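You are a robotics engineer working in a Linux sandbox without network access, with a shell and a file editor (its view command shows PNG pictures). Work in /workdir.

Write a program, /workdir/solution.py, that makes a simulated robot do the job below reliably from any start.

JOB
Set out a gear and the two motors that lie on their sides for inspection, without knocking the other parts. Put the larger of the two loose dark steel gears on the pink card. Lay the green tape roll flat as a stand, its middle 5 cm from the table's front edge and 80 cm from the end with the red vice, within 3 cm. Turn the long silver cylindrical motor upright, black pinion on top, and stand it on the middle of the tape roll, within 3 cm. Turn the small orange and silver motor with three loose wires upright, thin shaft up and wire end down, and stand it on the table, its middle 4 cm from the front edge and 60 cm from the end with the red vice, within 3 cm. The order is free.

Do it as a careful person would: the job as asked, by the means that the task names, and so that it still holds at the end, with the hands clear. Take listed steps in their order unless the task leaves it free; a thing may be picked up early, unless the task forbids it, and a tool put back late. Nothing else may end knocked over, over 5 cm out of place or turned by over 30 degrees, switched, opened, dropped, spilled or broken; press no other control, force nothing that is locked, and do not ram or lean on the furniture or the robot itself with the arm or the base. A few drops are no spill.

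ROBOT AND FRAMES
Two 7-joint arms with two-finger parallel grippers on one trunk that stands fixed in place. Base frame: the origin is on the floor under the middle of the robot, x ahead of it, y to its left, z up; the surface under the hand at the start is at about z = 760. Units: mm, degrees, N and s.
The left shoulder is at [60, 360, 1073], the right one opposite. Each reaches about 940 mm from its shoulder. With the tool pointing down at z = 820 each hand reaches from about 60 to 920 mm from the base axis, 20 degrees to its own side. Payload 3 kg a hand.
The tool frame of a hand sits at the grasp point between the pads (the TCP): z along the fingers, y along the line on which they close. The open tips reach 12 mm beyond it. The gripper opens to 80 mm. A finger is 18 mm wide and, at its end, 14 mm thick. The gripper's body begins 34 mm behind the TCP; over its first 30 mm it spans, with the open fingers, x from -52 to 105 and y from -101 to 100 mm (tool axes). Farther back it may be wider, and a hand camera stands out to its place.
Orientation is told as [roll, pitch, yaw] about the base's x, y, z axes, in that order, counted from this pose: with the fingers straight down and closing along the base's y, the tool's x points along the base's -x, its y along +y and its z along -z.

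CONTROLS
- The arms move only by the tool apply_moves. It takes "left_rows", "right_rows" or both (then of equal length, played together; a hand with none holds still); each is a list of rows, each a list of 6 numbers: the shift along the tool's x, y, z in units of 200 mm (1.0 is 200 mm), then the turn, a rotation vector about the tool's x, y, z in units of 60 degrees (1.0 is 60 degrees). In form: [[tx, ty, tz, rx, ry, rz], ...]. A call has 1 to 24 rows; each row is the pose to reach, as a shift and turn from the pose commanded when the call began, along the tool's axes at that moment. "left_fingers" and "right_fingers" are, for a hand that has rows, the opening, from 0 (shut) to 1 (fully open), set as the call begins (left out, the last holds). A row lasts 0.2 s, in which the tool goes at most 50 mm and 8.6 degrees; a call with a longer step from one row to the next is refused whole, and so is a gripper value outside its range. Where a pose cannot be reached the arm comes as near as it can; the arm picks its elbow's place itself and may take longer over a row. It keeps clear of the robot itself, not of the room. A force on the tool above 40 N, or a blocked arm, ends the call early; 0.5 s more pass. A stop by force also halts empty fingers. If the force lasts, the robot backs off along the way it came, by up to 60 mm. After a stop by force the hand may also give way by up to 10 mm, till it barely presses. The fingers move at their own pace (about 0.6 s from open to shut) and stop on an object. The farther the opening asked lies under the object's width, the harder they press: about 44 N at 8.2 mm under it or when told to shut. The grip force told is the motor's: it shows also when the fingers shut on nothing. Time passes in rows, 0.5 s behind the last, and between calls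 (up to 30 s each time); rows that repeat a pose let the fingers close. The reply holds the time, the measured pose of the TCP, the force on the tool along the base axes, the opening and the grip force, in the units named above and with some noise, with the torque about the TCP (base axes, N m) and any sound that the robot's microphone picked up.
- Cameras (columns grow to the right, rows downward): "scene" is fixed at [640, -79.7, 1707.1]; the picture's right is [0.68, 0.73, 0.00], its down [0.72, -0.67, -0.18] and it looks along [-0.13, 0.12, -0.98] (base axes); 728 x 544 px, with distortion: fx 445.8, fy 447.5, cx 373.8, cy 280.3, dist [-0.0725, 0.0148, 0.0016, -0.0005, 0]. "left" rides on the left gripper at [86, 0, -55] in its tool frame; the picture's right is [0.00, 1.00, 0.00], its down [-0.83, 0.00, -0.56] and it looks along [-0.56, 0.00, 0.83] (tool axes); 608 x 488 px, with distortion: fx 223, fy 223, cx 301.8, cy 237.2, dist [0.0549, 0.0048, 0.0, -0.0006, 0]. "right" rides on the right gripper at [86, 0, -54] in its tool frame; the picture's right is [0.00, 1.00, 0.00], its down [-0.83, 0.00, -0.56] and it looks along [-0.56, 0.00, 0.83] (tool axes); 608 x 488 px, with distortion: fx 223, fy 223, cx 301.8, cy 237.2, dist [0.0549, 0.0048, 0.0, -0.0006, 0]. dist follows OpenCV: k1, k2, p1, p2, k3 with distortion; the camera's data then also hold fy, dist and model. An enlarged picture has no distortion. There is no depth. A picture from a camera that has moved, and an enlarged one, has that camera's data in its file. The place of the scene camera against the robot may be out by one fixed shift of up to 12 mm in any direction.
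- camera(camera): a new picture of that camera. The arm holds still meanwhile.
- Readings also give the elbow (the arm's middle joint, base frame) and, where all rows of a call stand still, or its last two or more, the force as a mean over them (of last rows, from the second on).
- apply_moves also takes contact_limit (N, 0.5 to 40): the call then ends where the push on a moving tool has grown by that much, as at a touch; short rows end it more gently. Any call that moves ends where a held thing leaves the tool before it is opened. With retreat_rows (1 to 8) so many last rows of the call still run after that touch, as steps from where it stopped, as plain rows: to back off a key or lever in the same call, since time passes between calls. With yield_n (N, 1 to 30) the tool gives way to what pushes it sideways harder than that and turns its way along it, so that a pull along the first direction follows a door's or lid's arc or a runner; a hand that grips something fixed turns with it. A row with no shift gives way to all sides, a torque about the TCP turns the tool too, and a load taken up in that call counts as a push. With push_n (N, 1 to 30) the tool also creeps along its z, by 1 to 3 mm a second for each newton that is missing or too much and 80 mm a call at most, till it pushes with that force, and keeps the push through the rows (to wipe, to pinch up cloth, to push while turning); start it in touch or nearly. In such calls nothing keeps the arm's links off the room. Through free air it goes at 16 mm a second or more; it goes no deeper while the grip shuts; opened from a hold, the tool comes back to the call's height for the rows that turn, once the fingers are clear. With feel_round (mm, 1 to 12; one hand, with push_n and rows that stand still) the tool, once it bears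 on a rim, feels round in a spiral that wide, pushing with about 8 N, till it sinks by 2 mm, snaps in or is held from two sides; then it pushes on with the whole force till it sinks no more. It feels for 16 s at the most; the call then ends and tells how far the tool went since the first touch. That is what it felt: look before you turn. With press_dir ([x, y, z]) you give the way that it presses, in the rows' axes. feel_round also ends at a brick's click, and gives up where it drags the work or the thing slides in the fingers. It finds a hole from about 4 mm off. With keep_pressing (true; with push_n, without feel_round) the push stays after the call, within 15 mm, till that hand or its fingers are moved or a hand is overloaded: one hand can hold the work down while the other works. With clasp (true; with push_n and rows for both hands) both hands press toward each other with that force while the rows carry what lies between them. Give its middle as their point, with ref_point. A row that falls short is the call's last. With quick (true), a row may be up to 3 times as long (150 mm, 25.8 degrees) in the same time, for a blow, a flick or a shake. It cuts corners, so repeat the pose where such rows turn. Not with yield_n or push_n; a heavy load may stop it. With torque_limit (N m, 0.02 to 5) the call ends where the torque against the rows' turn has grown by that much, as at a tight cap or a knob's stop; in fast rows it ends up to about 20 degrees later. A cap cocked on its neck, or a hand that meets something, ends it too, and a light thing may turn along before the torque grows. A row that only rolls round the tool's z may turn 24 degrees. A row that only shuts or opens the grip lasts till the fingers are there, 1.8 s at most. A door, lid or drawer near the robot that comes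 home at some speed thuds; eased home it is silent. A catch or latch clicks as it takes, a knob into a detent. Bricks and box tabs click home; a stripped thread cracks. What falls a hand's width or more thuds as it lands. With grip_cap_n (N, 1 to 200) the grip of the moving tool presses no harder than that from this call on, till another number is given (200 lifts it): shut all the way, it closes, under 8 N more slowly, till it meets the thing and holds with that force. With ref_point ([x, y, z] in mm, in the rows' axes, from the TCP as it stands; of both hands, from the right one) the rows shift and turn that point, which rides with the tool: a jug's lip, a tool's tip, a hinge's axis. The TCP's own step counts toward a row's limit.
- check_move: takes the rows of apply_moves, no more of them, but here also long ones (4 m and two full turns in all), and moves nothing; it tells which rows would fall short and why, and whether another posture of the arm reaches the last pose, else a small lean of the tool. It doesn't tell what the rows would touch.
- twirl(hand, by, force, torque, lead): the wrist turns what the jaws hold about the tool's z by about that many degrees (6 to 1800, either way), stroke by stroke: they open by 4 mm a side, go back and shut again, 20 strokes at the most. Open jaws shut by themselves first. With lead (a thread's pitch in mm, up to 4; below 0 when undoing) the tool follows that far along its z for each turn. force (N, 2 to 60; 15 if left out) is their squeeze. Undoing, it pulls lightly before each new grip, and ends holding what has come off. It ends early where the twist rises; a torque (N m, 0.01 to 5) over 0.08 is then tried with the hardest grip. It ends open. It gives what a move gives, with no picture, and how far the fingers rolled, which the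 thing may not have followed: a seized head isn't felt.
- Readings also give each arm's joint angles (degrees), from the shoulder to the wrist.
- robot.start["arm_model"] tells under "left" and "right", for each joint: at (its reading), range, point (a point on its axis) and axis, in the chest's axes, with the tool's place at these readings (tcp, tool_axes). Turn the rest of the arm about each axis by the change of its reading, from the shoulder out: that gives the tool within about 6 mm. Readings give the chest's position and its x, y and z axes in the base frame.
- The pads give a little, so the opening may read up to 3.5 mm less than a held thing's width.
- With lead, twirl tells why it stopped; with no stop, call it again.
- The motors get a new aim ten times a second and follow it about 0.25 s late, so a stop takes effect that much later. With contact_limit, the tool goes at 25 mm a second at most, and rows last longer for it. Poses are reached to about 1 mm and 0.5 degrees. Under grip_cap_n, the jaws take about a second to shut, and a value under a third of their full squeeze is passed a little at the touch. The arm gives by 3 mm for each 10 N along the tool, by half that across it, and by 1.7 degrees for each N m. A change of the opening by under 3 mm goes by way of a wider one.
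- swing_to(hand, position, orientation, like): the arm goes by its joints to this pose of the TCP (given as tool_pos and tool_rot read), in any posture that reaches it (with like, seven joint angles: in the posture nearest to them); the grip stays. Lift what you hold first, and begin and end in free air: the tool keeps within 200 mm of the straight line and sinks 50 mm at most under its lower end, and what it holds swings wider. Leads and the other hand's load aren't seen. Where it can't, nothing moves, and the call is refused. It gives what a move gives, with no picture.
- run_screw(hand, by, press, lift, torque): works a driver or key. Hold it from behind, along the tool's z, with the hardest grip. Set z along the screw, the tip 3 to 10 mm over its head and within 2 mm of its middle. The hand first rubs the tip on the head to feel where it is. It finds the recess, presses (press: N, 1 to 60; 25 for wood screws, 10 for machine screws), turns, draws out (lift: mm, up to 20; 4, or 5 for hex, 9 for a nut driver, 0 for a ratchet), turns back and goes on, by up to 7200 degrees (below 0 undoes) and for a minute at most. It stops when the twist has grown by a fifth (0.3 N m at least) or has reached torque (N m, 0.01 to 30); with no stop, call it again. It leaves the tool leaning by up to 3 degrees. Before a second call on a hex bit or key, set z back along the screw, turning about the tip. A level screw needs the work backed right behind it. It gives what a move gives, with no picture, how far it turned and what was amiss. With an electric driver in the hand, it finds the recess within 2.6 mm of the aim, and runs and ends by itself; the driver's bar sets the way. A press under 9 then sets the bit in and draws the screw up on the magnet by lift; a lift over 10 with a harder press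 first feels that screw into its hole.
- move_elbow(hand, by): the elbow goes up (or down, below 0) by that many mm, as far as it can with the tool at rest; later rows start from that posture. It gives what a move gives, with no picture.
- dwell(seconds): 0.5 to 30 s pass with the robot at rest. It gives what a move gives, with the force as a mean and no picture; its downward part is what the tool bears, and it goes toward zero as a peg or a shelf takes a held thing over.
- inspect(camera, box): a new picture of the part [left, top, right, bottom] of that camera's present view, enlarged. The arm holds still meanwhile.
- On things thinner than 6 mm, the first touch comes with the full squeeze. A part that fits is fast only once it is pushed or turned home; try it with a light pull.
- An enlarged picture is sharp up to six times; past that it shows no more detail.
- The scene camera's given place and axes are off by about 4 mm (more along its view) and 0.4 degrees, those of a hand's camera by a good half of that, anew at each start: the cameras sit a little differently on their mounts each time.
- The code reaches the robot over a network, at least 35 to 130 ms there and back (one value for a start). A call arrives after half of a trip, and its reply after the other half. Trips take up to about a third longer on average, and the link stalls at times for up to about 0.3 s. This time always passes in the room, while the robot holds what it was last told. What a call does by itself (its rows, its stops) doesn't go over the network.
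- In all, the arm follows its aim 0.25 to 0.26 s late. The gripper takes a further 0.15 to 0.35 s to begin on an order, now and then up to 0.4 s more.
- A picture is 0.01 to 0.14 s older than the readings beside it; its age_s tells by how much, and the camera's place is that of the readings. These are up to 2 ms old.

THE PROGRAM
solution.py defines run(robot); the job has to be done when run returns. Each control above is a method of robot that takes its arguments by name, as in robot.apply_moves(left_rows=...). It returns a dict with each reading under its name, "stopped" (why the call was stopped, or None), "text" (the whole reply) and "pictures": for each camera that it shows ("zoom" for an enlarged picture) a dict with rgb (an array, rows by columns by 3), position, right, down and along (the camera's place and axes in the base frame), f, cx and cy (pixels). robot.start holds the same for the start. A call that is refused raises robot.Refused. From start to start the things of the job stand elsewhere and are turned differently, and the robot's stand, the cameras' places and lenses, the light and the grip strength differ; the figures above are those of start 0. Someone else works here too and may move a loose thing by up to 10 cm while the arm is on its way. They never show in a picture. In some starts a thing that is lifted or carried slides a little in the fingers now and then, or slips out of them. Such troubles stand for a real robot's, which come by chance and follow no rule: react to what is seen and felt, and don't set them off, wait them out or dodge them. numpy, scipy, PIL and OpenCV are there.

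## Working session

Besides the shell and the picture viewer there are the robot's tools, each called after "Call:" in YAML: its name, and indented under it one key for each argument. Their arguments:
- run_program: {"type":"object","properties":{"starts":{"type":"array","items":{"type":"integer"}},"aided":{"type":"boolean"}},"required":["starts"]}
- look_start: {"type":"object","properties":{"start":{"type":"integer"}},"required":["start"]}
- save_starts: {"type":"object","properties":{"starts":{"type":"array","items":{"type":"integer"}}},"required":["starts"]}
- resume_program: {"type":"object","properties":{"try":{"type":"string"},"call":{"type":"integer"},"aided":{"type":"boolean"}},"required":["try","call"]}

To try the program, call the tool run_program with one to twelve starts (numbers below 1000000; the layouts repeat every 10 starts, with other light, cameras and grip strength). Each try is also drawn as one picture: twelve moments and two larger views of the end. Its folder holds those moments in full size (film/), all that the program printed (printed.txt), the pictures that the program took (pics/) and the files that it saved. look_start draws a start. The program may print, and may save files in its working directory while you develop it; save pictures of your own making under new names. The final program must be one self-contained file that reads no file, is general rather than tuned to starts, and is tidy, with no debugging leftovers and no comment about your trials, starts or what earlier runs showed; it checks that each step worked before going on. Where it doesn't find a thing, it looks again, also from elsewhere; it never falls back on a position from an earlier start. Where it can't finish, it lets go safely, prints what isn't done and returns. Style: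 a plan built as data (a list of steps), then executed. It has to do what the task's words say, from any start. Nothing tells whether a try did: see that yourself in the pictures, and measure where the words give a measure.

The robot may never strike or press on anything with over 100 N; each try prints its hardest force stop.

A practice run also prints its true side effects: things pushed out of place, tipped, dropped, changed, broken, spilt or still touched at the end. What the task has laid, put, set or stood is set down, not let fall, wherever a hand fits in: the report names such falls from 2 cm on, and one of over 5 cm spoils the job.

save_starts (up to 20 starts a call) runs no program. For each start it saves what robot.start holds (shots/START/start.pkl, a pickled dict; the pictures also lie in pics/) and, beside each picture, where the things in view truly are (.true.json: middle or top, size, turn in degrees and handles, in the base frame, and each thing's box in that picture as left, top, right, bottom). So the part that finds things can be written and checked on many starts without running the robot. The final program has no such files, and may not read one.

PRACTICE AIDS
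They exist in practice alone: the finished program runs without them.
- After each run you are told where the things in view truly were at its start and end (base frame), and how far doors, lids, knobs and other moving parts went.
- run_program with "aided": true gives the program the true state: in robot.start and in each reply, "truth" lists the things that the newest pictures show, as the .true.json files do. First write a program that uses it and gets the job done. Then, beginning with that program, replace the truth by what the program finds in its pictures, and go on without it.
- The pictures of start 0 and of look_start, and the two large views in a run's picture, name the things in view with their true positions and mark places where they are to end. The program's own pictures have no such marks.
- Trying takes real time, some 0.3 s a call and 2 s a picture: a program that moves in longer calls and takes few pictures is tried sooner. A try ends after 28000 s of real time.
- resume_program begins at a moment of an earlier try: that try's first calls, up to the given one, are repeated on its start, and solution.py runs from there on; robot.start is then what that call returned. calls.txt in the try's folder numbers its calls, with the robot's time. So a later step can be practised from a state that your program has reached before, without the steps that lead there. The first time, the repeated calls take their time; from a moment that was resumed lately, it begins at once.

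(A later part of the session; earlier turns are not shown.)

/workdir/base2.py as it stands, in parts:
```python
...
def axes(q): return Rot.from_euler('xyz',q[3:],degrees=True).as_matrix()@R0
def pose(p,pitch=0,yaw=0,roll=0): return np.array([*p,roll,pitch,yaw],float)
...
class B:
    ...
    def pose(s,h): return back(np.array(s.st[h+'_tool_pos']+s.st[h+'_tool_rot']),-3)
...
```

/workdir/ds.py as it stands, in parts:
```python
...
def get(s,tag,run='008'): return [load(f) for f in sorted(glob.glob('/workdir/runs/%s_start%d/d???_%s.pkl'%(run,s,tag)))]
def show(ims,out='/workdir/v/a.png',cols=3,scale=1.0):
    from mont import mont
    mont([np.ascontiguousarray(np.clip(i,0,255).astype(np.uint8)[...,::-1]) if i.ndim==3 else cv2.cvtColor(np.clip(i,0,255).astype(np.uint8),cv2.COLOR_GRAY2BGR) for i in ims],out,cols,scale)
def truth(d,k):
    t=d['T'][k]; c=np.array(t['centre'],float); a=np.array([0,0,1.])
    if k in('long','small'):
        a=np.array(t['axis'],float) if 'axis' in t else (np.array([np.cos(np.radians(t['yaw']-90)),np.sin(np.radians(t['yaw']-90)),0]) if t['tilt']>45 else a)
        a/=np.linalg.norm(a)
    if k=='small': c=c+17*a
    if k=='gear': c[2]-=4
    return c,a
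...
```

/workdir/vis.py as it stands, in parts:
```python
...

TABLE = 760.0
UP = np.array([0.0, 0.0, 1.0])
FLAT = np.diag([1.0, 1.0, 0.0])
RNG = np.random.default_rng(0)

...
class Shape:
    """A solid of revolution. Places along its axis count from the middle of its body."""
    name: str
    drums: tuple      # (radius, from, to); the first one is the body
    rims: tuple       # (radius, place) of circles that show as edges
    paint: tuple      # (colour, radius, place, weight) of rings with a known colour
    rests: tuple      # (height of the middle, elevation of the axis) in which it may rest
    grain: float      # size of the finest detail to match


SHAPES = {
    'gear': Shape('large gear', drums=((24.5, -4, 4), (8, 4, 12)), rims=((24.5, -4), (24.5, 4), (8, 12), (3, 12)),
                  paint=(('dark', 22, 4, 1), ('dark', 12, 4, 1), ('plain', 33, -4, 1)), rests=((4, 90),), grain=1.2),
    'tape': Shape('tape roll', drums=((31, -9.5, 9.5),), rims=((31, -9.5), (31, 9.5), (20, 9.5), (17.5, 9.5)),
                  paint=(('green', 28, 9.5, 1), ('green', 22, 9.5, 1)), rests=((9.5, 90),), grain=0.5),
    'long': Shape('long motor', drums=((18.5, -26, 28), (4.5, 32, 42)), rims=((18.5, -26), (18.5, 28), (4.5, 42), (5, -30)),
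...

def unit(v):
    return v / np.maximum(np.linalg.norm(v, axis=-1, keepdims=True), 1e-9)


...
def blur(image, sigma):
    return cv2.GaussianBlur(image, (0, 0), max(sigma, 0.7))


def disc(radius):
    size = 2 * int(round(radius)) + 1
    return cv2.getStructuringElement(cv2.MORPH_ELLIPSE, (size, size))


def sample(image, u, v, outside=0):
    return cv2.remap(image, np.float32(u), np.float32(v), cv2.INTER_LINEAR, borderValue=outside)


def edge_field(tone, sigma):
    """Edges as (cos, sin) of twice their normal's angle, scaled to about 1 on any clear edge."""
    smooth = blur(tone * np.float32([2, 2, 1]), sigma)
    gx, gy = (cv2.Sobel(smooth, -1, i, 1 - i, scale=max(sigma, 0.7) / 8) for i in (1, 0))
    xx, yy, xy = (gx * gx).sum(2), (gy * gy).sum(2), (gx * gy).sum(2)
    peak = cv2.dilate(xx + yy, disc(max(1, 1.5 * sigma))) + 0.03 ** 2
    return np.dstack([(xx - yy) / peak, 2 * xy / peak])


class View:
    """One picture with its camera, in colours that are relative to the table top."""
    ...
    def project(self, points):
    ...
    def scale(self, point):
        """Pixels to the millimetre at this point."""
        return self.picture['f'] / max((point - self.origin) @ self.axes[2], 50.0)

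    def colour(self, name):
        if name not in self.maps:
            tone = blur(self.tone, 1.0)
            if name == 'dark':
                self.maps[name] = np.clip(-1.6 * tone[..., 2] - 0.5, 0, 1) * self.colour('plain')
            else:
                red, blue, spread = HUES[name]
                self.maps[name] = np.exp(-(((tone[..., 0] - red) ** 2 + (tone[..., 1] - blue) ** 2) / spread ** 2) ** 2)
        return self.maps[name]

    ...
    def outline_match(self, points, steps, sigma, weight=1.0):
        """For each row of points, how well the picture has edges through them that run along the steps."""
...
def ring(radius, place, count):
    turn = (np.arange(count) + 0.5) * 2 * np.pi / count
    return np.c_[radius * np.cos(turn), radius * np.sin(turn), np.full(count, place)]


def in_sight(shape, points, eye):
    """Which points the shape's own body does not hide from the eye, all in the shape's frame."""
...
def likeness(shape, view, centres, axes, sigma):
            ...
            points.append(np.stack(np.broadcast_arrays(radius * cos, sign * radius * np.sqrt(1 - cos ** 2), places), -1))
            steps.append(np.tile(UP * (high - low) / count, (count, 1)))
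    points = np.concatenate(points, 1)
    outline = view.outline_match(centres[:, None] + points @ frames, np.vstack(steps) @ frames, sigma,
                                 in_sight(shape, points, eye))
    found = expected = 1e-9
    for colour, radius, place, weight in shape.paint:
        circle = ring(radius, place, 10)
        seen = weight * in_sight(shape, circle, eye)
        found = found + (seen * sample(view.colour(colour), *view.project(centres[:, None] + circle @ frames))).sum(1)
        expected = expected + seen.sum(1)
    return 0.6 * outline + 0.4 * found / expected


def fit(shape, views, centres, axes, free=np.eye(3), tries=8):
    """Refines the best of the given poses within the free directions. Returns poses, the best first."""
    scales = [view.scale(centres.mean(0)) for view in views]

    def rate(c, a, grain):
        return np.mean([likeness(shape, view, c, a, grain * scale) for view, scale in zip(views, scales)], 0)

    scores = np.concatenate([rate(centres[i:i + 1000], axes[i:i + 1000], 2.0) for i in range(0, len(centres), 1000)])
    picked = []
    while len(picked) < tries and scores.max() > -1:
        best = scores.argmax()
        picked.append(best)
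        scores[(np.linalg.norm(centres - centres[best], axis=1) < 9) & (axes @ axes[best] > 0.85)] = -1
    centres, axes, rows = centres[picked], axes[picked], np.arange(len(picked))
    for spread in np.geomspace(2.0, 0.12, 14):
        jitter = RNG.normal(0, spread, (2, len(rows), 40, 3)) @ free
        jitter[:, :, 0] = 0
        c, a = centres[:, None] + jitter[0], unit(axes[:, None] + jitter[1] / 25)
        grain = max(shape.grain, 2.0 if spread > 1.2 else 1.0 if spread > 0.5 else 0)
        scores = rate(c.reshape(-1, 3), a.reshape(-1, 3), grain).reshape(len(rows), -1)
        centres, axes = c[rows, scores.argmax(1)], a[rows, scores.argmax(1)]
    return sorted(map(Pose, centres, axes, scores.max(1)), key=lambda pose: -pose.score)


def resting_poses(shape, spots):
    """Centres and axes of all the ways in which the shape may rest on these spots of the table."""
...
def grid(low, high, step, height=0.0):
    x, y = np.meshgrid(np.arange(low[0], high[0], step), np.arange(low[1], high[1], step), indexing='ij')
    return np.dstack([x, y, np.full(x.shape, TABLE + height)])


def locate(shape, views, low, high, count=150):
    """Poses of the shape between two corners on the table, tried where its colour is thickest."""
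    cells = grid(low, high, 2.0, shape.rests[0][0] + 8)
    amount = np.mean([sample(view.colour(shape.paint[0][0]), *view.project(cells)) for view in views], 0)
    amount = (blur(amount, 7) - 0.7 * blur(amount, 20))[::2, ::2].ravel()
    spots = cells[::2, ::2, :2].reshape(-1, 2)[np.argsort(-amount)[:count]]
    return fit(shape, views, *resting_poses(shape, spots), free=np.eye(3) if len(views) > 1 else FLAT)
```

View /workdir/v/a.png

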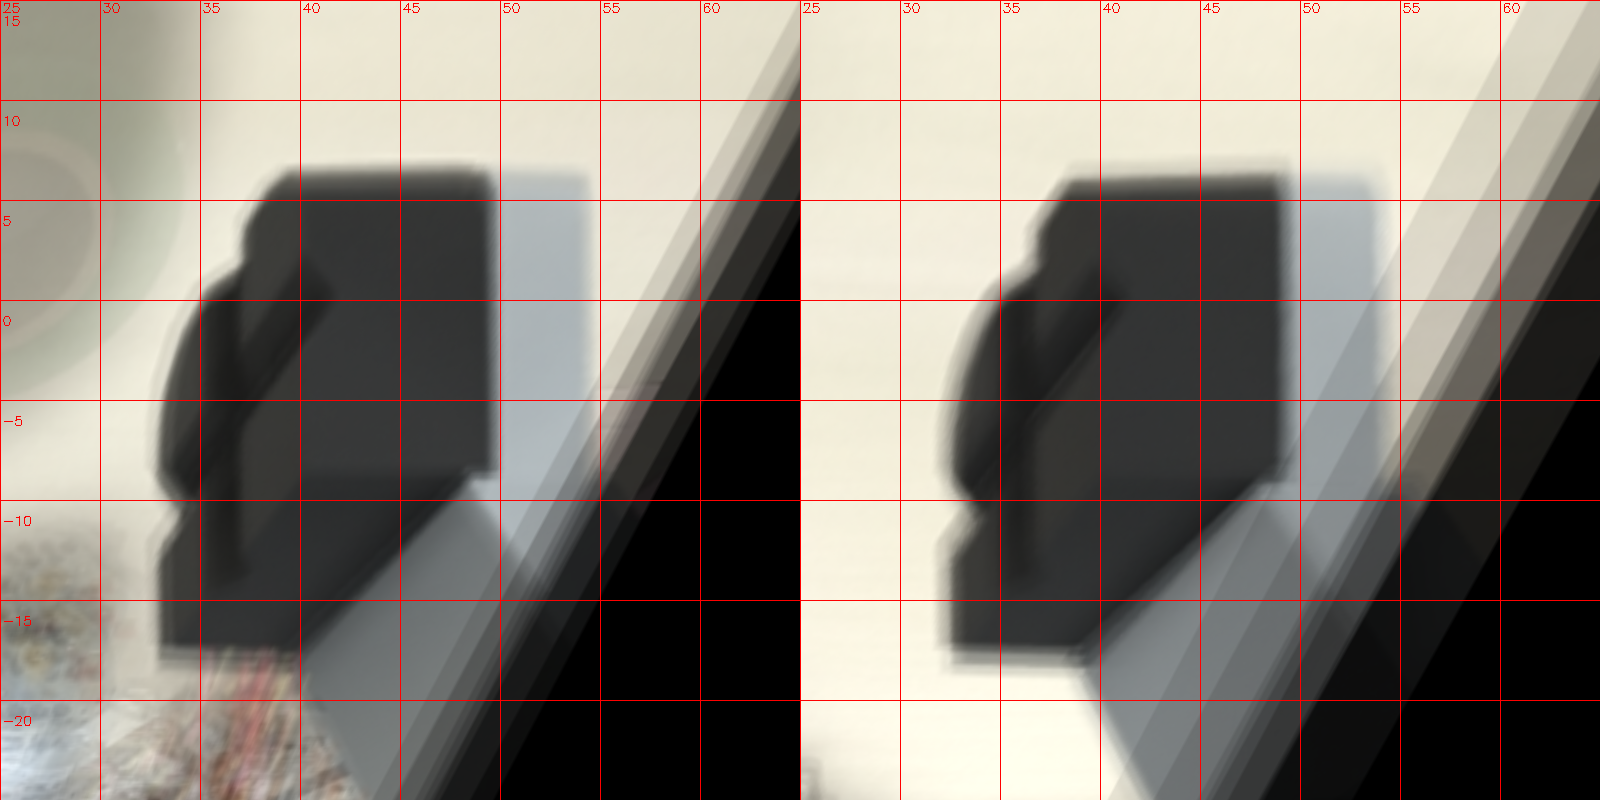

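```bash
cd /workdir; cat >> vis.py <<'E'


# Corners along the outline of an open finger's pad, in tool axes from the point between the pads.
PAD_OUTLINE = np.array([(9, 39.5, 6.5), (9, 49.5, 6.5), (9, 49.5, -8.8), (9, 48.3, -8.8),
                        (-9, 48.6, -8.7), (-9, 40.3, -8.7), (-9, 40.3, 6)])


def camera_error(view, point, frame):
    """How far a hand's camera sits from its given place, in tool axes, judged by where it sees the open pads."""
    sides = np.diff(PAD_OUTLINE, axis=0)
    points = np.vstack([PAD_OUTLINE[:-1] + t * sides for t in np.linspace(0.15, 0.85, 6)])
    points, steps = (np.vstack([v, v * [1, -1, 1]]) for v in (points, np.tile(sides, (6, 1))))
    lattice = np.mgrid[-7:8, -7:8, -7:8].reshape(3, -1).T
    error = np.zeros(3)
    for step, grain in ((1.5, 1.0), (0.2, 0.3)):
        errors = error + step * lattice
        scores = view.outline_match(point + (points - errors[:, None]) @ frame.T, steps @ frame.T, grain * view.scale(point))
        error = errors[scores.argmax()]
    return error, scores.max()
E
cat >> ds.py <<'E'
_cal={}
def cal(s,h):
    import vis
    from base2 import axes
    if (s,h) not in _cal:
        if h=='scene': _cal[s,h]=(np.zeros(3),vis.View(get(s,'first_tile')[0]['pic']).tint,1)
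        else:
            d=get(s,'fingers_'+h)[0]; q=d['hands'][h][0]; v=vis.View(d['pic']); e,sc=vis.camera_error(v,q[:3],axes(q))
            _cal[s,h]=(e,vis.View(get(s,'look_%s_zoom0'%('gear' if h=='left' else 'tape'))[0]['pic']).tint,sc)
    return _cal[s,h]
def view(s,d):
    import vis
    from base2 import axes
    e,t,_=cal(s,d['cam'])
    return vis.View(d['pic'],t,0 if d['cam']=='scene' else axes(d['hands'][d['cam']][0])@e)
E
cat > t3.py <<'E'
from ds import *
from vis import *
for s in range(20,30): print(s,[ (cal(s,h)[0],round(float(cal(s,h)[2]),2)) for h in('left','right')])
out=[]
for k in('gear','long','small'):
    sh=SHAPES[k]; rs=np.arange(1,29,.25); ss=np.arange(-34,46,.25); acc=0; wt=1e-6
    r,z=[a.ravel() for a in np.meshgrid(rs,ss)]; c0=ring(1,0,36); pts=c0[None]*r[:,None,None]+UP*z[:,None,None]; st=np.cross(UP,c0)
    for s in range(20,30):
        D=get(s,'look_%s_zoom?'%k)[-3:]+get(s,'check_%s_zoom?'%k)
        for i in range(0,len(D)-2,3):
            V=[view(s,d) for d in D[i:i+3]]; c,a=truth(D[i+2],k)
            if k=='gear': c[2]=764
            if k=='small': p=fit(sh,V,c[None],a[None])[0]; print(s,(p.centre-c),round((p.centre-c)@a,1),end=';'); c,a=p.centre,p.axis
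            for v in V:
                sg=v.origin-c; side=unit(np.cross(a,sg)); F=np.array([np.cross(side,a),side,a]); vis=in_sight(sh,pts,np.tile(F@sg,(len(r),1)))
                acc=acc+v.outline_match(c+pts@F,st@F,.4*v.scale(c),vis)*vis.sum(1); wt=wt+vis.sum(1)
    M=(acc/wt).reshape(len(ss),len(rs)).astype(np.float32); pk=(M==cv2.dilate(M,disc(5)))&(M>.22)
    print('\n',k,sorted([(round(float(M[i,j]),2),float(rs[j]),float(ss[i])) for i,j in zip(*np.nonzero(pk))])[::-1][:16])
    out.append(cv2.resize(M[::-1]*400,None,fx=3,fy=3))
show(out)
E
python3 t3.py
```

```text
20 [(array([ 1.1,  1.7, -0.2]), 0.72), (array([-2. ,  0.9,  1.1]), 0.73)]
21 [(array([-2.6,  0.9, -1.9]), 0.69), (array([-2.8,  1.1,  3.7]), 0.7)]
22 [(array([ 0.6,  2.4, -1.5]), 0.65), (array([ 1.2, -0.2, -2.3]), 0.67)]
23 [(array([ 1. ,  2.1, -3.6]), 0.72), (array([ 0.8,  0.6, -1.5]), 0.68)]
24 [(array([-2.8,  3.9,  4.3]), 0.66), (array([ 3.4,  0.9, -2.1]), 0.72)]
25 [(array([-1.7,  0.4,  0. ]), 0.72), (array([-0.4, -1.3, -0.9]), 0.67)]
26 [(array([-1.7, -0.6,  4.1]), 0.74), (array([1.3, 0.2, 1.5]), 0.73)]
27 [(array([ 0. , -0.6,  1.7]), 0.67), (array([0.2, 0.2, 3.4]), 0.67)]
28 [(array([ 1.3,  0.9, -1.5]), 0.75), (array([ 4.9, -0.2, -6.4]), 0.72)]
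29 [(array([ 6.6, -1.5, -6.2]), 0.74), (array([ 0.6,  1.9, -0.2]), 0.69)]Traceback (most recent call last):
  File "/workdir/t3.py", line 16, in <module>
    acc=acc+v.outline_match(c+pts@F,st@F,.4*v.scale(c),vis)*vis.sum(1); wt=wt+vis.sum(1)
            ~~~~~~~~~~~~~~~^^^^^^^^^^^^^^^^^^^^^^^^^^^^^^^^
  File "/workdir/vis.py", line 121, in outline_match
    field = sample(self.edges(sigma), u, v)
  File "/workdir/vis.py", line 61, in sample
    return cv2.remap(image, np.float32(u), np.float32(v), cv2.INTER_LINEAR, borderValue=outside)
           ~~~~~~~~~^^^^^^^^^^^^^^^^^^^^^^^^^^^^^^^^^^^^^^^^^^^^^^^^^^^^^^^^^^^^^^^^^^^^^^^^^^^^
cv2.error: OpenCV(4.12.0) /io/opencv/modules/imgproc/src/imgwarp.cpp:1713: error: (-215:Assertion failed) dst.cols < SHRT_MAX && dst.rows < SHRT_MAX && src.cols < SHRT_MAX && src.rows < SHRT_MAX in function 'remap'
```

View /workdir/v/a.png

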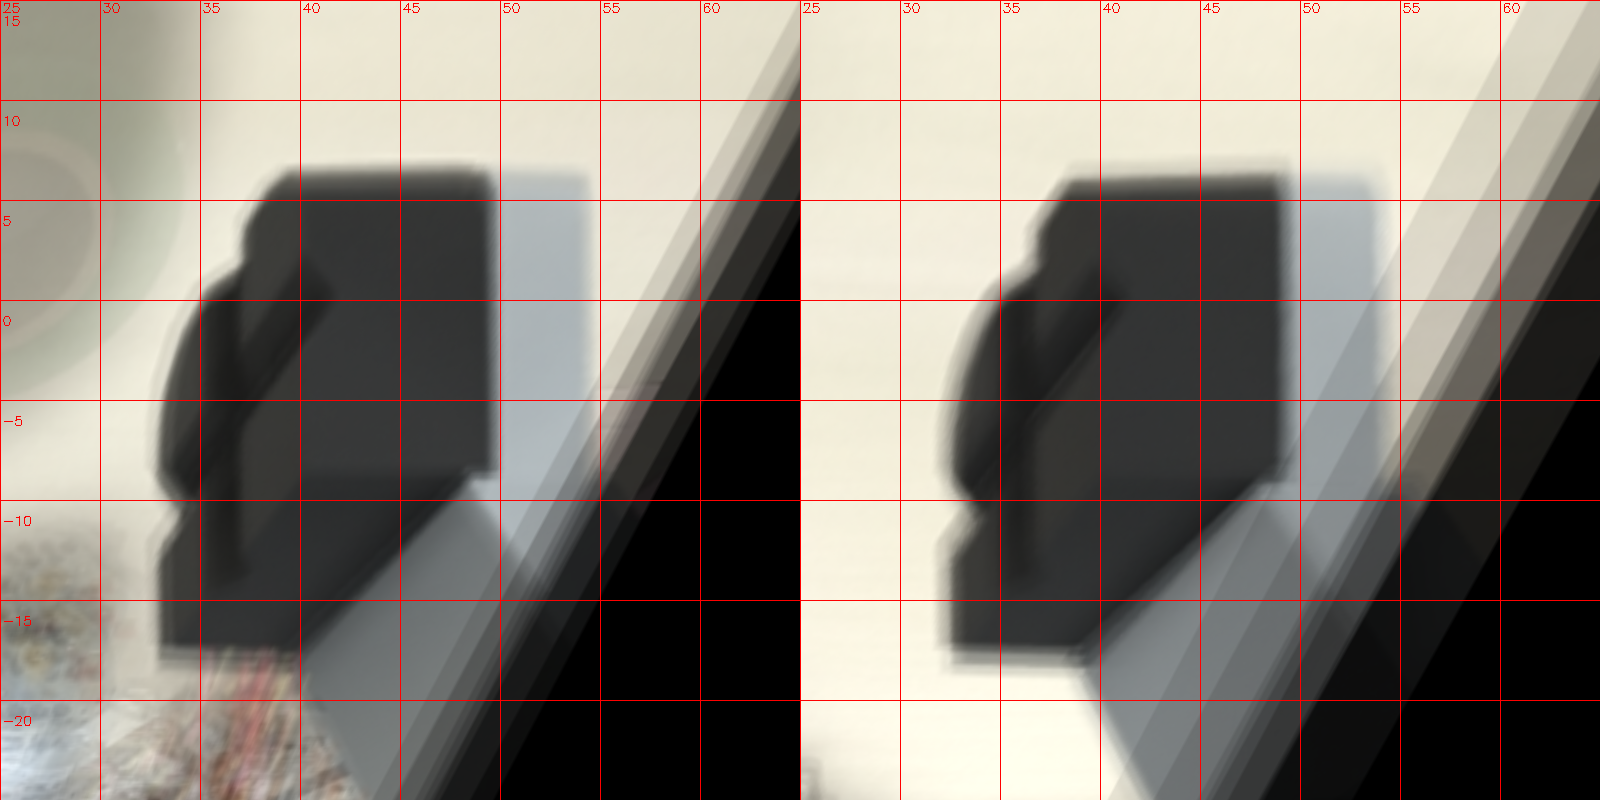

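```bash
cd /workdir; sed -i 's/rs=np.arange(1,29,.25)/rs=np.arange(1.5,27,.25)/; /^for s in range(20,30): print/d' t3.py; python3 t3.py
```

```text
 gear [(0.39, 14.25, -25.0), (0.38, 3.75, 11.75), (0.37, 17.75, -18.75), (0.37, 10.75, -32.0), (0.33, 20.25, -14.5), (0.33, 9.0, 11.75), (0.28, 23.5, -12.25), (0.28, 22.25, -15.75), (0.26, 25.5, -6.25), (0.26, 20.25, -21.0)]

 long [(0.4, 18.25, 28.0), (0.37, 18.5, 26.75), (0.36, 2.75, -29.0), (0.34, 18.5, -25.5), (0.32, 16.75, -26.0)]
20 [0.6 0.2 0.4] 0.4;21 [-0.2 -1.1  0.2] -1.1;22 [ 0.8  1.4 -0.6] 1.6;22 [-0.8 -1.  -0.1] -0.1;23 [ 0.2  0.9 -0.9] 0.9;24 [ 1.4  1.2 -1.3] 1.7;24 [0.1 0.8 0.5] 0.5;25 [ 0.3 -0.2 -0.3] -0.0;25 [ 1.6 -1.4  1.2] 1.2;26 [-0.4  1.2 -0.6] 0.9;26 [-0.3  0.3  0. ] 0.0;27 [ 0.9  1.2 -0. ] -0.0;28 [ 0.9  0.9 -1.1] 1.2;28 [ 0.9  0.7 -0.4] -0.4;29 [-1.2  0.3  0.7] -0.2;29 [-0.6  0.3  0.6] 0.6;
 small [(0.64, 14.0, 8.25), (0.49, 14.0, -13.0), (0.4, 13.75, -15.0), (0.37, 14.0, -3.75), (0.35, 14.0, -1.5), (0.33, 8.25, -19.25), (0.32, 1.75, 14.5), (0.31, 7.5, -16.5), (0.29, 1.5, -17.5), (0.28, 9.0, -15.0), (0.27, 13.0, -17.75), (0.26, 5.5, 14.5), (0.26, 4.5, -20.25), (0.26, 2.25, -22.25), (0.24, 11.5, -20.5), (0.23, 10.0, 13.5)]
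```

```bash
cd /workdir; cat > t4.py <<'E'
from ds import *
from vis import *
np.set_printoptions(precision=2)
for s in (20,22,24,25,28):
    d=get(s,'look_small_zoom1')[-1]; v=view(s,d); c,a=truth(d,'small'); side=unit(np.cross(a,UP+.01)); F=np.array([np.cross(side,a),side,a])
    T=blur(v.tone,1); S=sample(T,*v.project((c+ring(24,-15,200)@F)[None]))[0]; r=S[S[:,0].argmax()]
    d=get(s,'look_long_zoom0')[-1]; v=view(s,d); c,a=truth(d,'long'); side=unit(np.cross(a,UP+.01)); F=np.array([np.cross(side,a),side,a])
    T=blur(v.tone,1); S=sample(T,*v.project((c+ring(12,-29,200)@F)[None]))[0]; b=S[S[:,1].argmin()]
    S=sample(T,*v.project((c+ring(2,-29,20)@F)[None]))[0]; b2=S[S[:,1].argmin()]
    d=get(s,'end1')[0]; v=view(s,d); X,Y=d['XY']; vice=sample(blur(v.tone,1),*v.project(np.array([[[X+60,Y-90,790],[X+30,Y-90,800.]]])))[0]
    d=get(s,'first_tile')[1]; v=view(s,d); c,a=truth(d,'small'); S=sample(blur(v.tone,1),*v.project(grid(c-[90,40,0],c+[-35,20,0],1,10))).reshape(-1,3); r2=S[S[:,0].argmax()]
    print(s,'red',r,'scene red',r2,'brass',b,b2,'vice',*vice)
E
python3 t4.py
```

```text
20 red [ 0.93  0.27 -0.35] scene red [ 0.54 -0.01 -0.51] brass [ 0.16 -0.39 -0.69] [ 0.28 -1.15 -1.21] vice [ 0.66  0.08 -0.7 ] [ 1.02  0.05 -1.1 ]
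22 red [ 0.91  0.27 -0.53] scene red [ 0.55  0.12 -0.32] brass [ 0.05 -0.15 -0.42] [ 0.16 -0.55 -0.77] vice [ 0.65  0.08 -0.83] [ 1.03  0.04 -1.26]
24 red [ 0.91  0.27 -0.47] scene red [ 0.52  0.11 -0.42] brass [ 0.07 -0.27 -0.47] [ 0.11 -0.33 -0.71] vice [ 0.63  0.07 -0.64] [ 1.01  0.03 -1.07]
25 red [ 0.93  0.28 -0.55] scene red [ 0.5   0.1  -0.31] brass [ 0.19 -0.4  -0.92] [ 0.28 -1.11 -1.28] vice [ 0.65  0.06 -0.97] [ 1.05  0.02 -1.41]
28 red [ 0.92  0.27 -0.56] scene red [ 0.54  0.12 -0.33] brass [ 0.09 -0.38 -0.58] [ 0.18 -0.56 -0.57] vice [ 0.64  0.07 -0.68] [ 1.04  0.03 -1.12]
```

```bash
cd /workdir; python3 - <<'E'
s=open('vis.py').read()
a=s.index("    rests: tuple"); b=s.index("def unit")
s=s[:a]+'''    marks: tuple      # (colour, radius, place) of rings that have a colour somewhere
    rests: tuple      # (height of the middle, elevation of the axis) in which it may rest
    grain: float      # size of the finest detail to match


SHAPES = {
    'gear': Shape('large gear', drums=((25.3, -4, 3.5), (9, 4, 12)),
                  rims=((26, -4), (24.5, 3.5), (9, 11.8), (9, 12), (3.7, 11.8), (3.7, 12)),
                  paint=(('dark', 23, 3.5, 1), ('dark', 12, 3.5, 1), ('bare', 36, -4, 1)),
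                  marks=(), rests=((4, 90),), grain=0.9),
    'tape': Shape('tape roll', drums=((31, -9.5, 9.5),),
                  rims=((31, -9.5), (31, 9.5), (20, 9.5), (17.5, 9.5)),
                  paint=(('green', 28, 9.5, 1), ('green', 23, 9.5, 1)),
                  marks=(), rests=((9.5, 90),), grain=0.5),
    'long': Shape('long motor', drums=((18.5, -25.6, 27.5), (3.5, 32, 41)),
                  rims=((18.4, -25.6), (18.3, 27.6), (3.3, 41), (6.5, 30), (5, -29)),
                  paint=(('steel', 18.5, -21, 1), ('steel', 18.5, -8, 1), ('steel', 18.5, 26, 0.5),
                         ('steel', 13, 28, 1), ('dark', 1.5, 38, 1)),
                  marks=(('brass', 12, -29),), rests=((18.5, 0), (30, 90), (45, 90)), grain=0.5),
    'small': Shape('small motor', drums=((14, -15, 9), (1.6, 14, 27)),
                   rims=((13, -17.7), (14, -13), (14, -3.7), (14, -1.5), (14, 8.2), (10, 13.5), (1.6, 27)),
                   paint=(('orange', 14, -15.5, 1), ('orange', 13, 10, 1), ('orange', 4, 14, 0.5),
                          ('plain', 14, -8, 0.5), ('plain', 14, 3, 0.5)),
                   marks=(('red', 21, -16),), rests=((14.5, 0), (21, 90)), grain=0.5),
}

# Colours as (log red/green, log blue/green, spread), relative to the table top.
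HUES = {'green': (-0.50, -0.32, 0.22), 'steel': (-0.09, 0.12, 0.06), 'pink': (0.11, 0.11, 0.05),
        'orange': (0.46, -0.40, 0.22), 'red': (0.80, 0.15, 0.33), 'brass': (0.15, -0.60, 0.33),
        'plain': (0.0, 0.02, 0.22)}


'''+s[b:]
s=s.replace('''    return 0.6 * outline + 0.4 * found / expected''','''    for colour, radius, place in shape.marks:
        near = cv2.dilate(view.colour(colour), disc(2 * sigma))
        found = found + 6 * sample(near, *view.project(centres[:, None] + ring(radius, place, 30) @ frames)).max(1)
        expected = expected + 6
    return 0.6 * outline + 0.4 * found / expected''')
s=s.replace('''            else:
                red, blue''','''            elif name == 'bare':
                self.maps[name] = self.colour('plain') - self.colour('dark')
            else:
                red, blue''')
open('vis.py','w').write(s)
E
cat > t1.py <<'E'
from ds import *
from vis import *
import sys,time
np.set_printoptions(precision=2)
def ang(a,b): return np.degrees(np.arccos(min(1,a@b)))
for k in sys.argv[1:]:
  out=[]
  for s in range(20,30):
    D=get(s,'look_%s_zoom?'%k)+get(s,'check_%s_zoom?'%k)
    for i in range(0,len(D)-2,3):
        V=[view(s,d) for d in D[i:i+3]]; c,a=truth(D[i+2],k)
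        R=locate(SHAPES[k],V,c-50,c+62); p=R[0]; alt=max([q.score for q in R if q.axis@p.axis<0.7 or np.linalg.norm(q.centre-p.centre)>6]+[0])
        flip=fit(SHAPES[k],V,np.array([c+a*t for t in range(-8,9,2)]),np.tile(-a,(9,1)),tries=2)[0].score
        out.append([*(p.centre-c),ang(p.axis,a),p.score,p.score-alt,p.score-flip])
        if np.linalg.norm(p.centre-c)>2.3 or ang(p.axis,a)>5: print('  ',s,D[i]['file'][-28:],np.array(out[-1]))
  out=np.array(out); print(k,'mean',out.mean(0),'sd',out.std(0)[:4],'min',out.min(0)[4:])
E
python3 t1.py tape gear long small
```

```text
tape mean [-0.16 -0.06  0.51  0.4   0.81  0.36 -0.04] sd [0.58 0.57 0.32 0.25] min [ 0.77  0.2  -0.05]
   21 21/d038_check_gear_zoom0.pkl [-1.14 -2.2   0.24  4.67  0.46  0.14 -0.05]
   23 t23/d017_look_gear_zoom0.pkl [ 1.6   1.55  0.56  6.16  0.47  0.07 -0.16]
   24 t24/d017_look_gear_zoom0.pkl [-0.68  1.23 -0.12  7.37  0.54  0.17 -0.15]
   26 26/d026_check_gear_zoom0.pkl [ 1.57 -0.25 -1.95  3.79  0.46  0.11 -0.05]
   27 t27/d017_look_gear_zoom0.pkl [ 0.74  1.82 -0.5   6.08  0.5   0.17 -0.14]
   27 t27/d028_look_gear_zoom0.pkl [ 0.19  1.88 -0.15  5.79  0.5   0.19 -0.14]
   29 t29/d017_look_gear_zoom0.pkl [ 0.63  0.54  0.28  5.75  0.49  0.15 -0.12]
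   29 29/d026_check_gear_zoom0.pkl [ 0.17 -1.74  0.04  5.58  0.47  0.15 -0.07]
gear mean [ 0.2   0.45  0.31  3.8   0.49  0.16 -0.11] sd [0.73 1.08 0.71 1.73] min [ 0.44  0.07 -0.18]
   20 t20/d040_look_long_zoom0.pkl [ 1.22  1.   -2.71  2.55  0.56  0.18  0.2 ]
   25 t25/d076_look_long_zoom0.pkl [ 2.45 -0.26 -2.25  1.62  0.53  0.13  0.19]
   26 t26/d076_look_long_zoom0.pkl [ 2.23  0.48 -2.37  2.66  0.56  0.08  0.21]
   27 t27/d051_look_long_zoom0.pkl [-6.28  0.61 -4.94 13.02  0.48  0.05  0.13]
   28 t28/d087_look_long_zoom0.pkl [ 1.41  0.19 -2.2   2.37  0.52  0.08  0.16]
   29 t29/d040_look_long_zoom0.pkl [ 1.16  1.81 -2.1   2.08  0.58  0.22  0.26]
long mean [ 0.42  0.14 -1.01  2.19  0.55  0.18  0.19] sd [1.54 0.7  1.48 2.35] min [0.48 0.05 0.13]
   21 21/d062_look_small_zoom0.pkl [-1.2   1.96  0.75  6.97  0.46  0.15  0.11]
   27 27/d085_look_small_zoom0.pkl [ 1.93 -1.    2.88 18.22  0.39  0.04  0.02]
small mean [0.2  0.3  0.06 2.6  0.52 0.14 0.13] sd [0.83 1.   0.79 3.45] min [0.39 0.04 0.02]
```

```bash
cd /workdir; python3 - <<'E'
s=open('vis.py').read()
s=s.replace('''    return fit(shape, views, *resting_poses(shape, spots), free=np.eye(3) if len(views) > 1 else FLAT)
''','''    return fit(shape, views, *resting_poses(shape, spots), FLAT)


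def measure(shape, views, near, reach=45):
    """The pose of the shape from several close views; one that is propped up on something has to fit clearly better."""
    resting = locate(shape, views, near - reach, near + reach)
    centres = np.array([pose.centre + lift * UP for pose in resting for lift in (0, 5, 10) for tip in range(5)])
    axes = unit(np.array([pose.axis + tip * UP for pose in resting for lift in range(3) for tip in (-0.6, -0.3, 0, 0.3, 0.6)]))
    propped = fit(shape, views, centres, axes, np.eye(3))[0]
    return propped if propped.score > resting[0].score + 0.05 else resting[0]
''').replace("free=np.eye(3), tries=8","free, tries=8").replace("np.float32([2, 2, 1])","np.float32([CW, CW, 1])").replace("+ 0.03 ** 2","+ EPS ** 2").replace("TABLE = 760.0","import os\nCW=float(os.environ.get('CW',2)); EPS=float(os.environ.get('EPS',.03))\nTABLE = 760.0")
open('vis.py','w').write(s)
s=open('t1.py').read()
s=s.replace("p=R[0];","p=measure(SHAPES[k],V,c+6);").replace(",tries=2)",",FLAT,tries=2)").replace("or ang(p.axis,a)>5","or ang(p.axis,a)>(5 if k!='gear' else 12)")
open('t1.py','w').write(s)
E
for p in "2 .03" "4 .05" "4 .1" "6 .08"; do set -- $p; echo == $p; (CW=$1 EPS=$2 python3 t1.py long gear >/tmp/a & CW=$1 EPS=$2 python3 t1.py small >/tmp/b; wait; cat /tmp/a /tmp/b); done
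```

```text
== 2 .03
   29 t29/d040_look_long_zoom0.pkl [ 1.23  1.85 -2.51  2.1   0.58  0.25  0.27]
long mean [ 0.13  0.01 -0.25  0.73  0.54  0.22  0.21] sd [0.82 0.74 0.86 0.52] min [0.51 0.17 0.14]
gear mean [ 0.35  0.24  0.    4.17  0.49  0.17 -0.09] sd [0.58 0.95 0.   1.29] min [ 0.44  0.09 -0.14]
   23 23/d050_look_small_zoom0.pkl [-1.72 -1.26  1.24  3.4   0.5   0.17  0.17]
   24 4/d072_check_small_zoom0.pkl [ 1.92  0.4   0.   10.2   0.41  0.1   0.03]
   29 29/d050_look_small_zoom0.pkl [1.37 2.67 0.01 1.73 0.46 0.16 0.16]
small mean [0.31 0.68 0.07 1.9  0.51 0.16 0.13] sd [0.79 0.91 0.24 1.76] min [0.41 0.1  0.03]
== 4 .05
   29 t29/d040_look_long_zoom0.pkl [ 1.1   1.83 -2.38  1.94  0.58  0.25  0.26]
   29 t29/d076_look_long_zoom0.pkl [ 1.66  1.21 -1.11  2.24  0.57  0.24  0.25]
long mean [ 0.09 -0.01 -0.28  0.92  0.54  0.22  0.2 ] sd [0.77 0.7  0.83 0.65] min [0.51 0.17 0.15]
   21 21/d038_check_gear_zoom0.pkl [-1.11 -2.21  0.    4.76  0.47  0.18 -0.02]
gear mean [ 0.41  0.41  0.    4.06  0.49  0.17 -0.09] sd [0.7  0.97 0.   1.62] min [ 0.46  0.14 -0.18]
   23 23/d050_look_small_zoom0.pkl [-1.7  -1.23  1.18  3.29  0.5   0.17  0.17]
   25 5/d072_check_small_zoom0.pkl [ 1.51 -4.87  0.   17.24  0.41  0.07  0.01]
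   29 29/d050_look_small_zoom0.pkl [1.31 2.65 0.01 1.72 0.47 0.16 0.16]
   29 9/d072_check_small_zoom0.pkl [ 0.39 -0.54  0.    5.8   0.44  0.18  0.02]
small mean [0.25 0.56 0.07 2.34 0.51 0.15 0.13] sd [0.73 1.36 0.24 3.07] min [0.41 0.07 0.01]
== 4 .1
long mean [-0.01 -0.06 -0.14  0.79  0.49  0.2   0.2 ] sd [0.7  0.65 0.64 0.52] min [0.47 0.15 0.16]
   21 21/d038_check_gear_zoom0.pkl [-1.09 -2.16  0.    4.92  0.46  0.17 -0.02]
gear mean [ 0.37  0.36  0.    4.1   0.48  0.17 -0.09] sd [0.65 1.   0.   1.6 ] min [ 0.44  0.13 -0.16]
   23 23/d050_look_small_zoom0.pkl [-1.7  -1.23  1.18  3.29  0.49  0.17  0.17]
   29 29/d050_look_small_zoom0.pkl [1.31 2.65 0.01 1.72 0.45 0.16 0.16]
   29 9/d072_check_small_zoom0.pkl [ 1.05 -0.34  0.    6.47  0.41  0.15 -0.  ]
small mean [0.31 0.63 0.03 1.95 0.5  0.15 0.12] sd [0.76 0.92 0.28 1.1 ] min [ 0.41  0.09 -0.  ]
== 6 .08
long mean [ 0.06 -0.03 -0.26  1.03  0.53  0.22  0.2 ] sd [0.73 0.66 0.76 0.65] min [0.5  0.17 0.16]
   21 21/d038_check_gear_zoom0.pkl [-1.07 -2.23  0.    4.67  0.47  0.19 -0.02]
gear mean [ 0.49  0.29  0.    3.9   0.49  0.17 -0.08] sd [0.67 0.91 0.   1.74] min [ 0.45  0.13 -0.16]
   23 23/d050_look_small_zoom0.pkl [-1.97 -1.25  1.33  2.67  0.49  0.17  0.16]
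   24 4/d072_check_small_zoom0.pkl [1.98 0.43 0.   9.85 0.4  0.13 0.  ]
   29 29/d050_look_small_zoom0.pkl [1.35 2.64 0.01 1.72 0.46 0.16 0.16]
   29 9/d072_check_small_zoom0.pkl [ 2.29 -1.75  0.   11.89  0.39  0.12 -0.03]
small mean [0.36 0.59 0.06 2.36 0.5  0.15 0.12] sd [0.88 1.01 0.25 2.5 ] min [ 0.39  0.1  -0.03]
```

```bash
cd /workdir; python3 - <<'E'
s=open('vis.py').read()
s=s.replace("def fit(shape, views, centres, axes, free, tries=8):","def fit(shape, views, centres, axes, normal=None, tries=8):")
s=s.replace('"""Refines the best of the given poses within the free directions. Returns poses, the best first."""','''"""Refines the best of the given poses, freely or only in the plane with this normal. The best comes first."""
    turns = np.eye(3) if normal is None else np.outer(normal, normal)
    shifts = np.eye(3) if normal is None else np.eye(3) - turns''')
s=s.replace("(2, len(rows), 40, 3)) @ free","(2, len(rows), 40, 3))")
s=s.replace("        c, a = centres[:, None] + jitter[0], unit(axes[:, None] + jitter[1] / 25)\n","        c = centres[:, None] + jitter[0] @ shifts\n        a = unit(axes[:, None] + np.cross(jitter[1] @ turns, axes[:, None]) / 25)\n")
s=s.replace("*resting_poses(shape, spots), FLAT)","*resting_poses(shape, spots), UP)").replace("centres, axes, np.eye(3))[0]","centres, axes)[0]").replace("FLAT = np.diag([1.0, 1.0, 0.0])\n","")
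s=s.replace("np.float32([CW, CW, 1])","np.float32([4, 4, 1])").replace("+ EPS ** 2","+ 0.08 ** 2").replace("import os\nCW=float(os.environ.get('CW',2)); EPS=float(os.environ.get('EPS',.03))\n","")
open('vis.py','w').write(s)
E
sed -i 's/,FLAT,tries/,UP,tries/' t1.py
cat > t5.py <<'E'
from ds import *
from vis import *
import dataclasses as dc
np.set_printoptions(precision=2)
for k,tag in(('gear','look'),('gear','check'),('long','look'),('long','check'),('small','look'),('small','check')):
  sh=SHAPES[k]; out=[]
  for s in range(20,30):
    D=get(s,'%s_%s_zoom?'%(tag,k))
    for i in range(0,len(D)-2,3):
        V=[view(s,d) for d in D[i:i+3]]; c,a=truth(D[i+2],k); p=locate(sh,V,c-40,c+40)[0]; c,a=p.centre,p.axis
        for v in V:
            sg=v.origin-c; side=unit(np.cross(a,sg)); F=np.array([np.cross(side,a),side,a]); o=[]
            for r,z in sh.rims:
                P=ring(r,z,30); w=in_sight(sh,P,(F@sg)[None]); o.append(v.outline_match((c+P@F)[None],np.cross(UP,P)@F,sh.grain*v.scale(c),w)[0] if w.any() else np.nan)
            for col,r,z,_ in sh.paint:
                P=ring(r,z,30); w=in_sight(sh,P,(F@sg)[None]); o.append(sample(v.colour(col),*v.project((c+P@F)[None]))[w].mean() if w.any() else np.nan)
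            for col,r,z in sh.marks: o.append(sample(v.colour(col),*v.project((c+ring(r,z,100)@F)[None])).max())
            out.append(o)
  m=np.nanmean(out,0); print(k,tag,'rims',m[:len(sh.rims)],'paint',m[len(sh.rims):])
E
python3 t5.py
```

```text
gear look rims [0.47 0.02 0.51 0.51 0.74 0.74] paint [0.48 0.54 0.93]
gear check rims [0.48 0.11 0.49 0.49 0.7  0.7 ] paint [0.51 0.57 0.71]
long look rims [0.23 0.59 0.18 0.42 0.21] paint [0.64 0.61 0.61  nan 0.81 0.79]
long check rims [0.67 0.51 0.27 0.16  nan] paint [0.   0.01 0.78 0.95 0.87 0.  ]
small look rims [0.22 0.61 0.51 0.49 0.51 0.29 0.04] paint [0.32 0.48 0.67 0.99 0.99 0.99]
small check rims [0.34 0.35 0.21 0.13 0.8  0.16 0.41] paint [0.   0.71 0.81 0.95 0.97 0.99]/workdir/t5.py:19: RuntimeWarning: Mean of empty slice
  m=np.nanmean(out,0); print(k,tag,'rims',m[:len(sh.rims)],'paint',m[len(sh.rims):])
```

```bash
cd /workdir; python3 - <<'E'
s=open('vis.py').read()
s=s.replace("rims=((26, -4), (24.5, 3.5), (9, 11.8), (9, 12), (3.7, 11.8), (3.7, 12))","rims=((26, -4), (9, 12), (3.7, 12))")
s=s.replace("drums=((25.3, -4, 3.5), (9, 4, 12))","drums=((25, -4, 3), (9, 4, 12))").replace("('dark', 23, 3.5, 1), ('dark', 12, 3.5, 1), ('bare', 36, -4, 1)","('dark', 22, 3, 1), ('dark', 12, 3, 1), ('bare', 34, 0, 1)")
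s=s.replace("        seen = weight * in_sight(shape, circle, eye)\n","        facing = unit(eye)[:, :1] ** 2 if radius == shape.drums[0][0] else 1\n        seen = weight * facing * in_sight(shape, circle, eye)\n")
s=s.replace('''        near = cv2.dilate(view.colour(colour), disc(2 * sigma))
        found = found + 6 * sample(near, *view.project(centres[:, None] + ring(radius, place, 30) @ frames)).max(1)
        expected = expected + 6
''','''        circle = ring(radius, place, 30)
        seen = 6 * in_sight(shape, circle, eye)
        near = cv2.dilate(view.colour(colour), disc(2 * sigma))
        found = found + (seen * sample(near, *view.project(centres[:, None] + circle @ frames))).max(1)
        expected = expected + seen.max(1)
''')
open('vis.py','w').write(s)
E
cat > t6.py <<'E'
from ds import *
from vis import *
import sys
np.set_printoptions(precision=2)
for k in('gear','tape','long','small'):
  o=[]
  for s in range(20,30):
    for d in get(s,sys.argv[1]):
        if d['tag'].startswith('lost'): continue
        v=view(s,d); c,a=truth(d,k); X,Y=d['XY']; u,w=v.project(c); H,W=v.tone.shape[:2]
        R=locate(SHAPES[k],[v],[X,Y-1300],[X+550,Y],400)
        good=[i for i,p in enumerate(R) if np.linalg.norm((p.centre-c)[:2])<28]; bad=max([p.score for p in R if np.linalg.norm((p.centre-c)[:2])>=40]+[0])
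        if 30<u<W-30 and 30<w<H-30: o.append('%d:%s%.2f/%.2f'%(s,'' if good[:1]==[0] else 'R%s '%good[:1],R[good[0]].score if good else 0,bad))
        else: o.append('(%.2f)'%bad)
  print(k,*o)
E
(python3 t1.py long gear small >/tmp/a &  python3 t6.py '*_tile' >/tmp/b; wait; cat /tmp/a /tmp/b)
```

```text
long mean [ 0.08 -0.   -0.14  0.54  0.54  0.22  0.23] sd [0.74 0.71 0.64 0.43] min [0.5  0.15 0.17]
   26 26/d026_check_gear_zoom0.pkl [ 1.5  -0.05 -2.07  3.89  0.54  0.25  0.09]
gear mean [ 0.05  0.29 -0.08  0.16  0.54  0.26  0.04] sd [0.49 0.68 0.41 0.76] min [ 0.46  0.16 -0.01]
   22 22/d083_look_small_zoom0.pkl [ 0.27  4.34 -1.22 53.3   0.52  0.06  0.22]
   23 23/d050_look_small_zoom0.pkl [-1.68 -1.29  1.07  3.19  0.5   0.18  0.18]
   29 29/d050_look_small_zoom0.pkl [ 1.82  7.59 -3.98 54.37  0.51  0.05  0.22]
small mean [ 0.21  0.99 -0.14  5.27  0.52  0.17  0.15] sd [ 0.71  1.69  0.82 13.77] min [0.48 0.05 0.11]
gear 20:R[] 0.00/0.48 (0.38) 20:R[] 0.00/0.49 20:0.42/0.27 21:0.48/0.22 (0.41) 21:0.44/0.30 21:R[] 0.00/0.41 22:R[] 0.00/0.49 22:0.48/0.33 22:R[] 0.00/0.49 22:0.47/0.33 22:R[] 0.00/0.50 22:0.47/0.33 23:R[] 0.00/0.42 23:R[] 0.00/0.41 23:0.49/0.42 (0.41) 24:R[] 0.00/0.46 (0.41) 24:R[] 0.00/0.47 (0.41) 24:R[] 0.00/0.47 (0.41) 25:0.50/0.40 25:0.50/0.36 25:0.43/0.38 25:R[] 0.00/0.37 25:0.43/0.30 25:R[] 0.00/0.36 26:0.40/0.35 26:0.42/0.37 26:0.48/0.34 26:0.47/0.36 26:0.49/0.21 26:0.47/0.37 27:0.48/0.37 27:0.52/0.39 27:0.42/0.37 27:R[] 0.00/0.43 28:0.56/0.27 (0.44) 28:R[] 0.00/0.26 28:R[] 0.00/0.43 28:R[] 0.00/0.34 28:R[] 0.00/0.44 29:R[] 0.00/0.49 29:0.45/0.31 29:R[] 0.00/0.48 29:0.39/0.34 29:R[] 0.00/0.49 29:0.39/0.36
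tape 20:0.84/0.00 20:0.84/0.00 (0.00) 20:0.75/0.00 (0.00) 21:0.77/0.00 21:0.72/0.00 21:0.73/0.00 (0.07) 22:0.85/0.00 22:0.78/0.00 22:0.77/0.00 22:0.53/0.00 22:0.53/0.00 23:0.85/0.00 23:0.86/0.00 23:0.74/0.00 23:0.75/0.00 (0.10) 24:0.84/0.00 (0.00) 24:0.80/0.00 (0.00) 24:0.49/0.10 (0.09) 25:0.79/0.00 25:0.72/0.00 25:0.73/0.00 25:0.42/0.00 25:0.42/0.00 26:0.72/0.00 26:0.73/0.00 26:0.72/0.00 26:0.72/0.00 26:0.43/0.07 26:0.43/0.00 (0.10) 27:0.77/0.00 27:0.74/0.00 27:0.76/0.00 (0.10) 28:0.84/0.00 28:0.79/0.00 28:0.80/0.00 28:0.46/0.00 28:0.46/0.00 29:0.84/0.00 29:0.83/0.00 (0.00) 29:0.80/0.00 (0.00) 29:0.47/0.00
long (0.22) 20:0.47/0.38 (0.27) 20:0.46/0.37 21:0.45/0.29 21:0.46/0.42 (0.29) 21:0.42/0.42 (0.29) 22:0.45/0.45 (0.29) 22:0.49/0.44 22:0.49/0.30 22:0.50/0.44 23:0.46/0.44 23:0.47/0.42 (0.43) 23:0.48/0.42 24:0.46/0.41 24:0.47/0.42 (0.41) 24:R[] 0.00/0.41 (0.41) 24:R[] 0.00/0.41 25:0.48/0.30 25:0.48/0.41 (0.30) 25:0.43/0.41 25:0.43/0.30 25:0.42/0.41 26:0.44/0.28 26:0.45/0.38 (0.33) 26:0.43/0.37 26:0.46/0.32 26:0.45/0.37 27:0.45/0.27 27:0.46/0.41 (0.27) 27:0.46/0.40 28:0.43/0.32 28:0.44/0.42 (0.32) 28:0.43/0.42 28:0.50/0.33 28:R[] 0.00/0.42 29:0.30/0.26 29:0.48/0.36 (0.26) 29:0.46/0.36 (0.26) 29:0.48/0.36
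small 20:0.49/0.28 20:0.47/0.28 20:0.43/0.28 20:0.39/0.28 21:0.41/0.28 21:0.45/0.29 21:0.35/0.29 21:0.38/0.29 (0.23) 22:0.49/0.27 22:0.50/0.22 22:0.49/0.23 22:0.48/0.23 22:0.49/0.24 23:0.46/0.26 23:0.49/0.27 23:0.44/0.22 23:0.48/0.23 24:0.38/0.22 24:0.41/0.00 24:0.28/0.22 24:0.38/0.21 24:0.30/0.22 24:0.29/0.22 25:0.45/0.28 25:0.45/0.26 25:0.43/0.28 25:0.44/0.26 25:0.36/0.28 25:0.37/0.25 26:0.43/0.27 26:0.44/0.27 26:0.42/0.27 26:0.42/0.27 26:0.41/0.27 26:0.40/0.26 27:0.47/0.27 27:0.48/0.27 27:0.47/0.27 27:0.47/0.24 28:0.47/0.21 28:0.48/0.20 28:0.39/0.21 28:0.30/0.21 28:0.32/0.19 28:0.30/0.21 29:0.51/0.27 29:0.49/0.27 29:0.54/0.26 29:0.54/0.27 29:0.37/0.27 29:0.37/0.27
```

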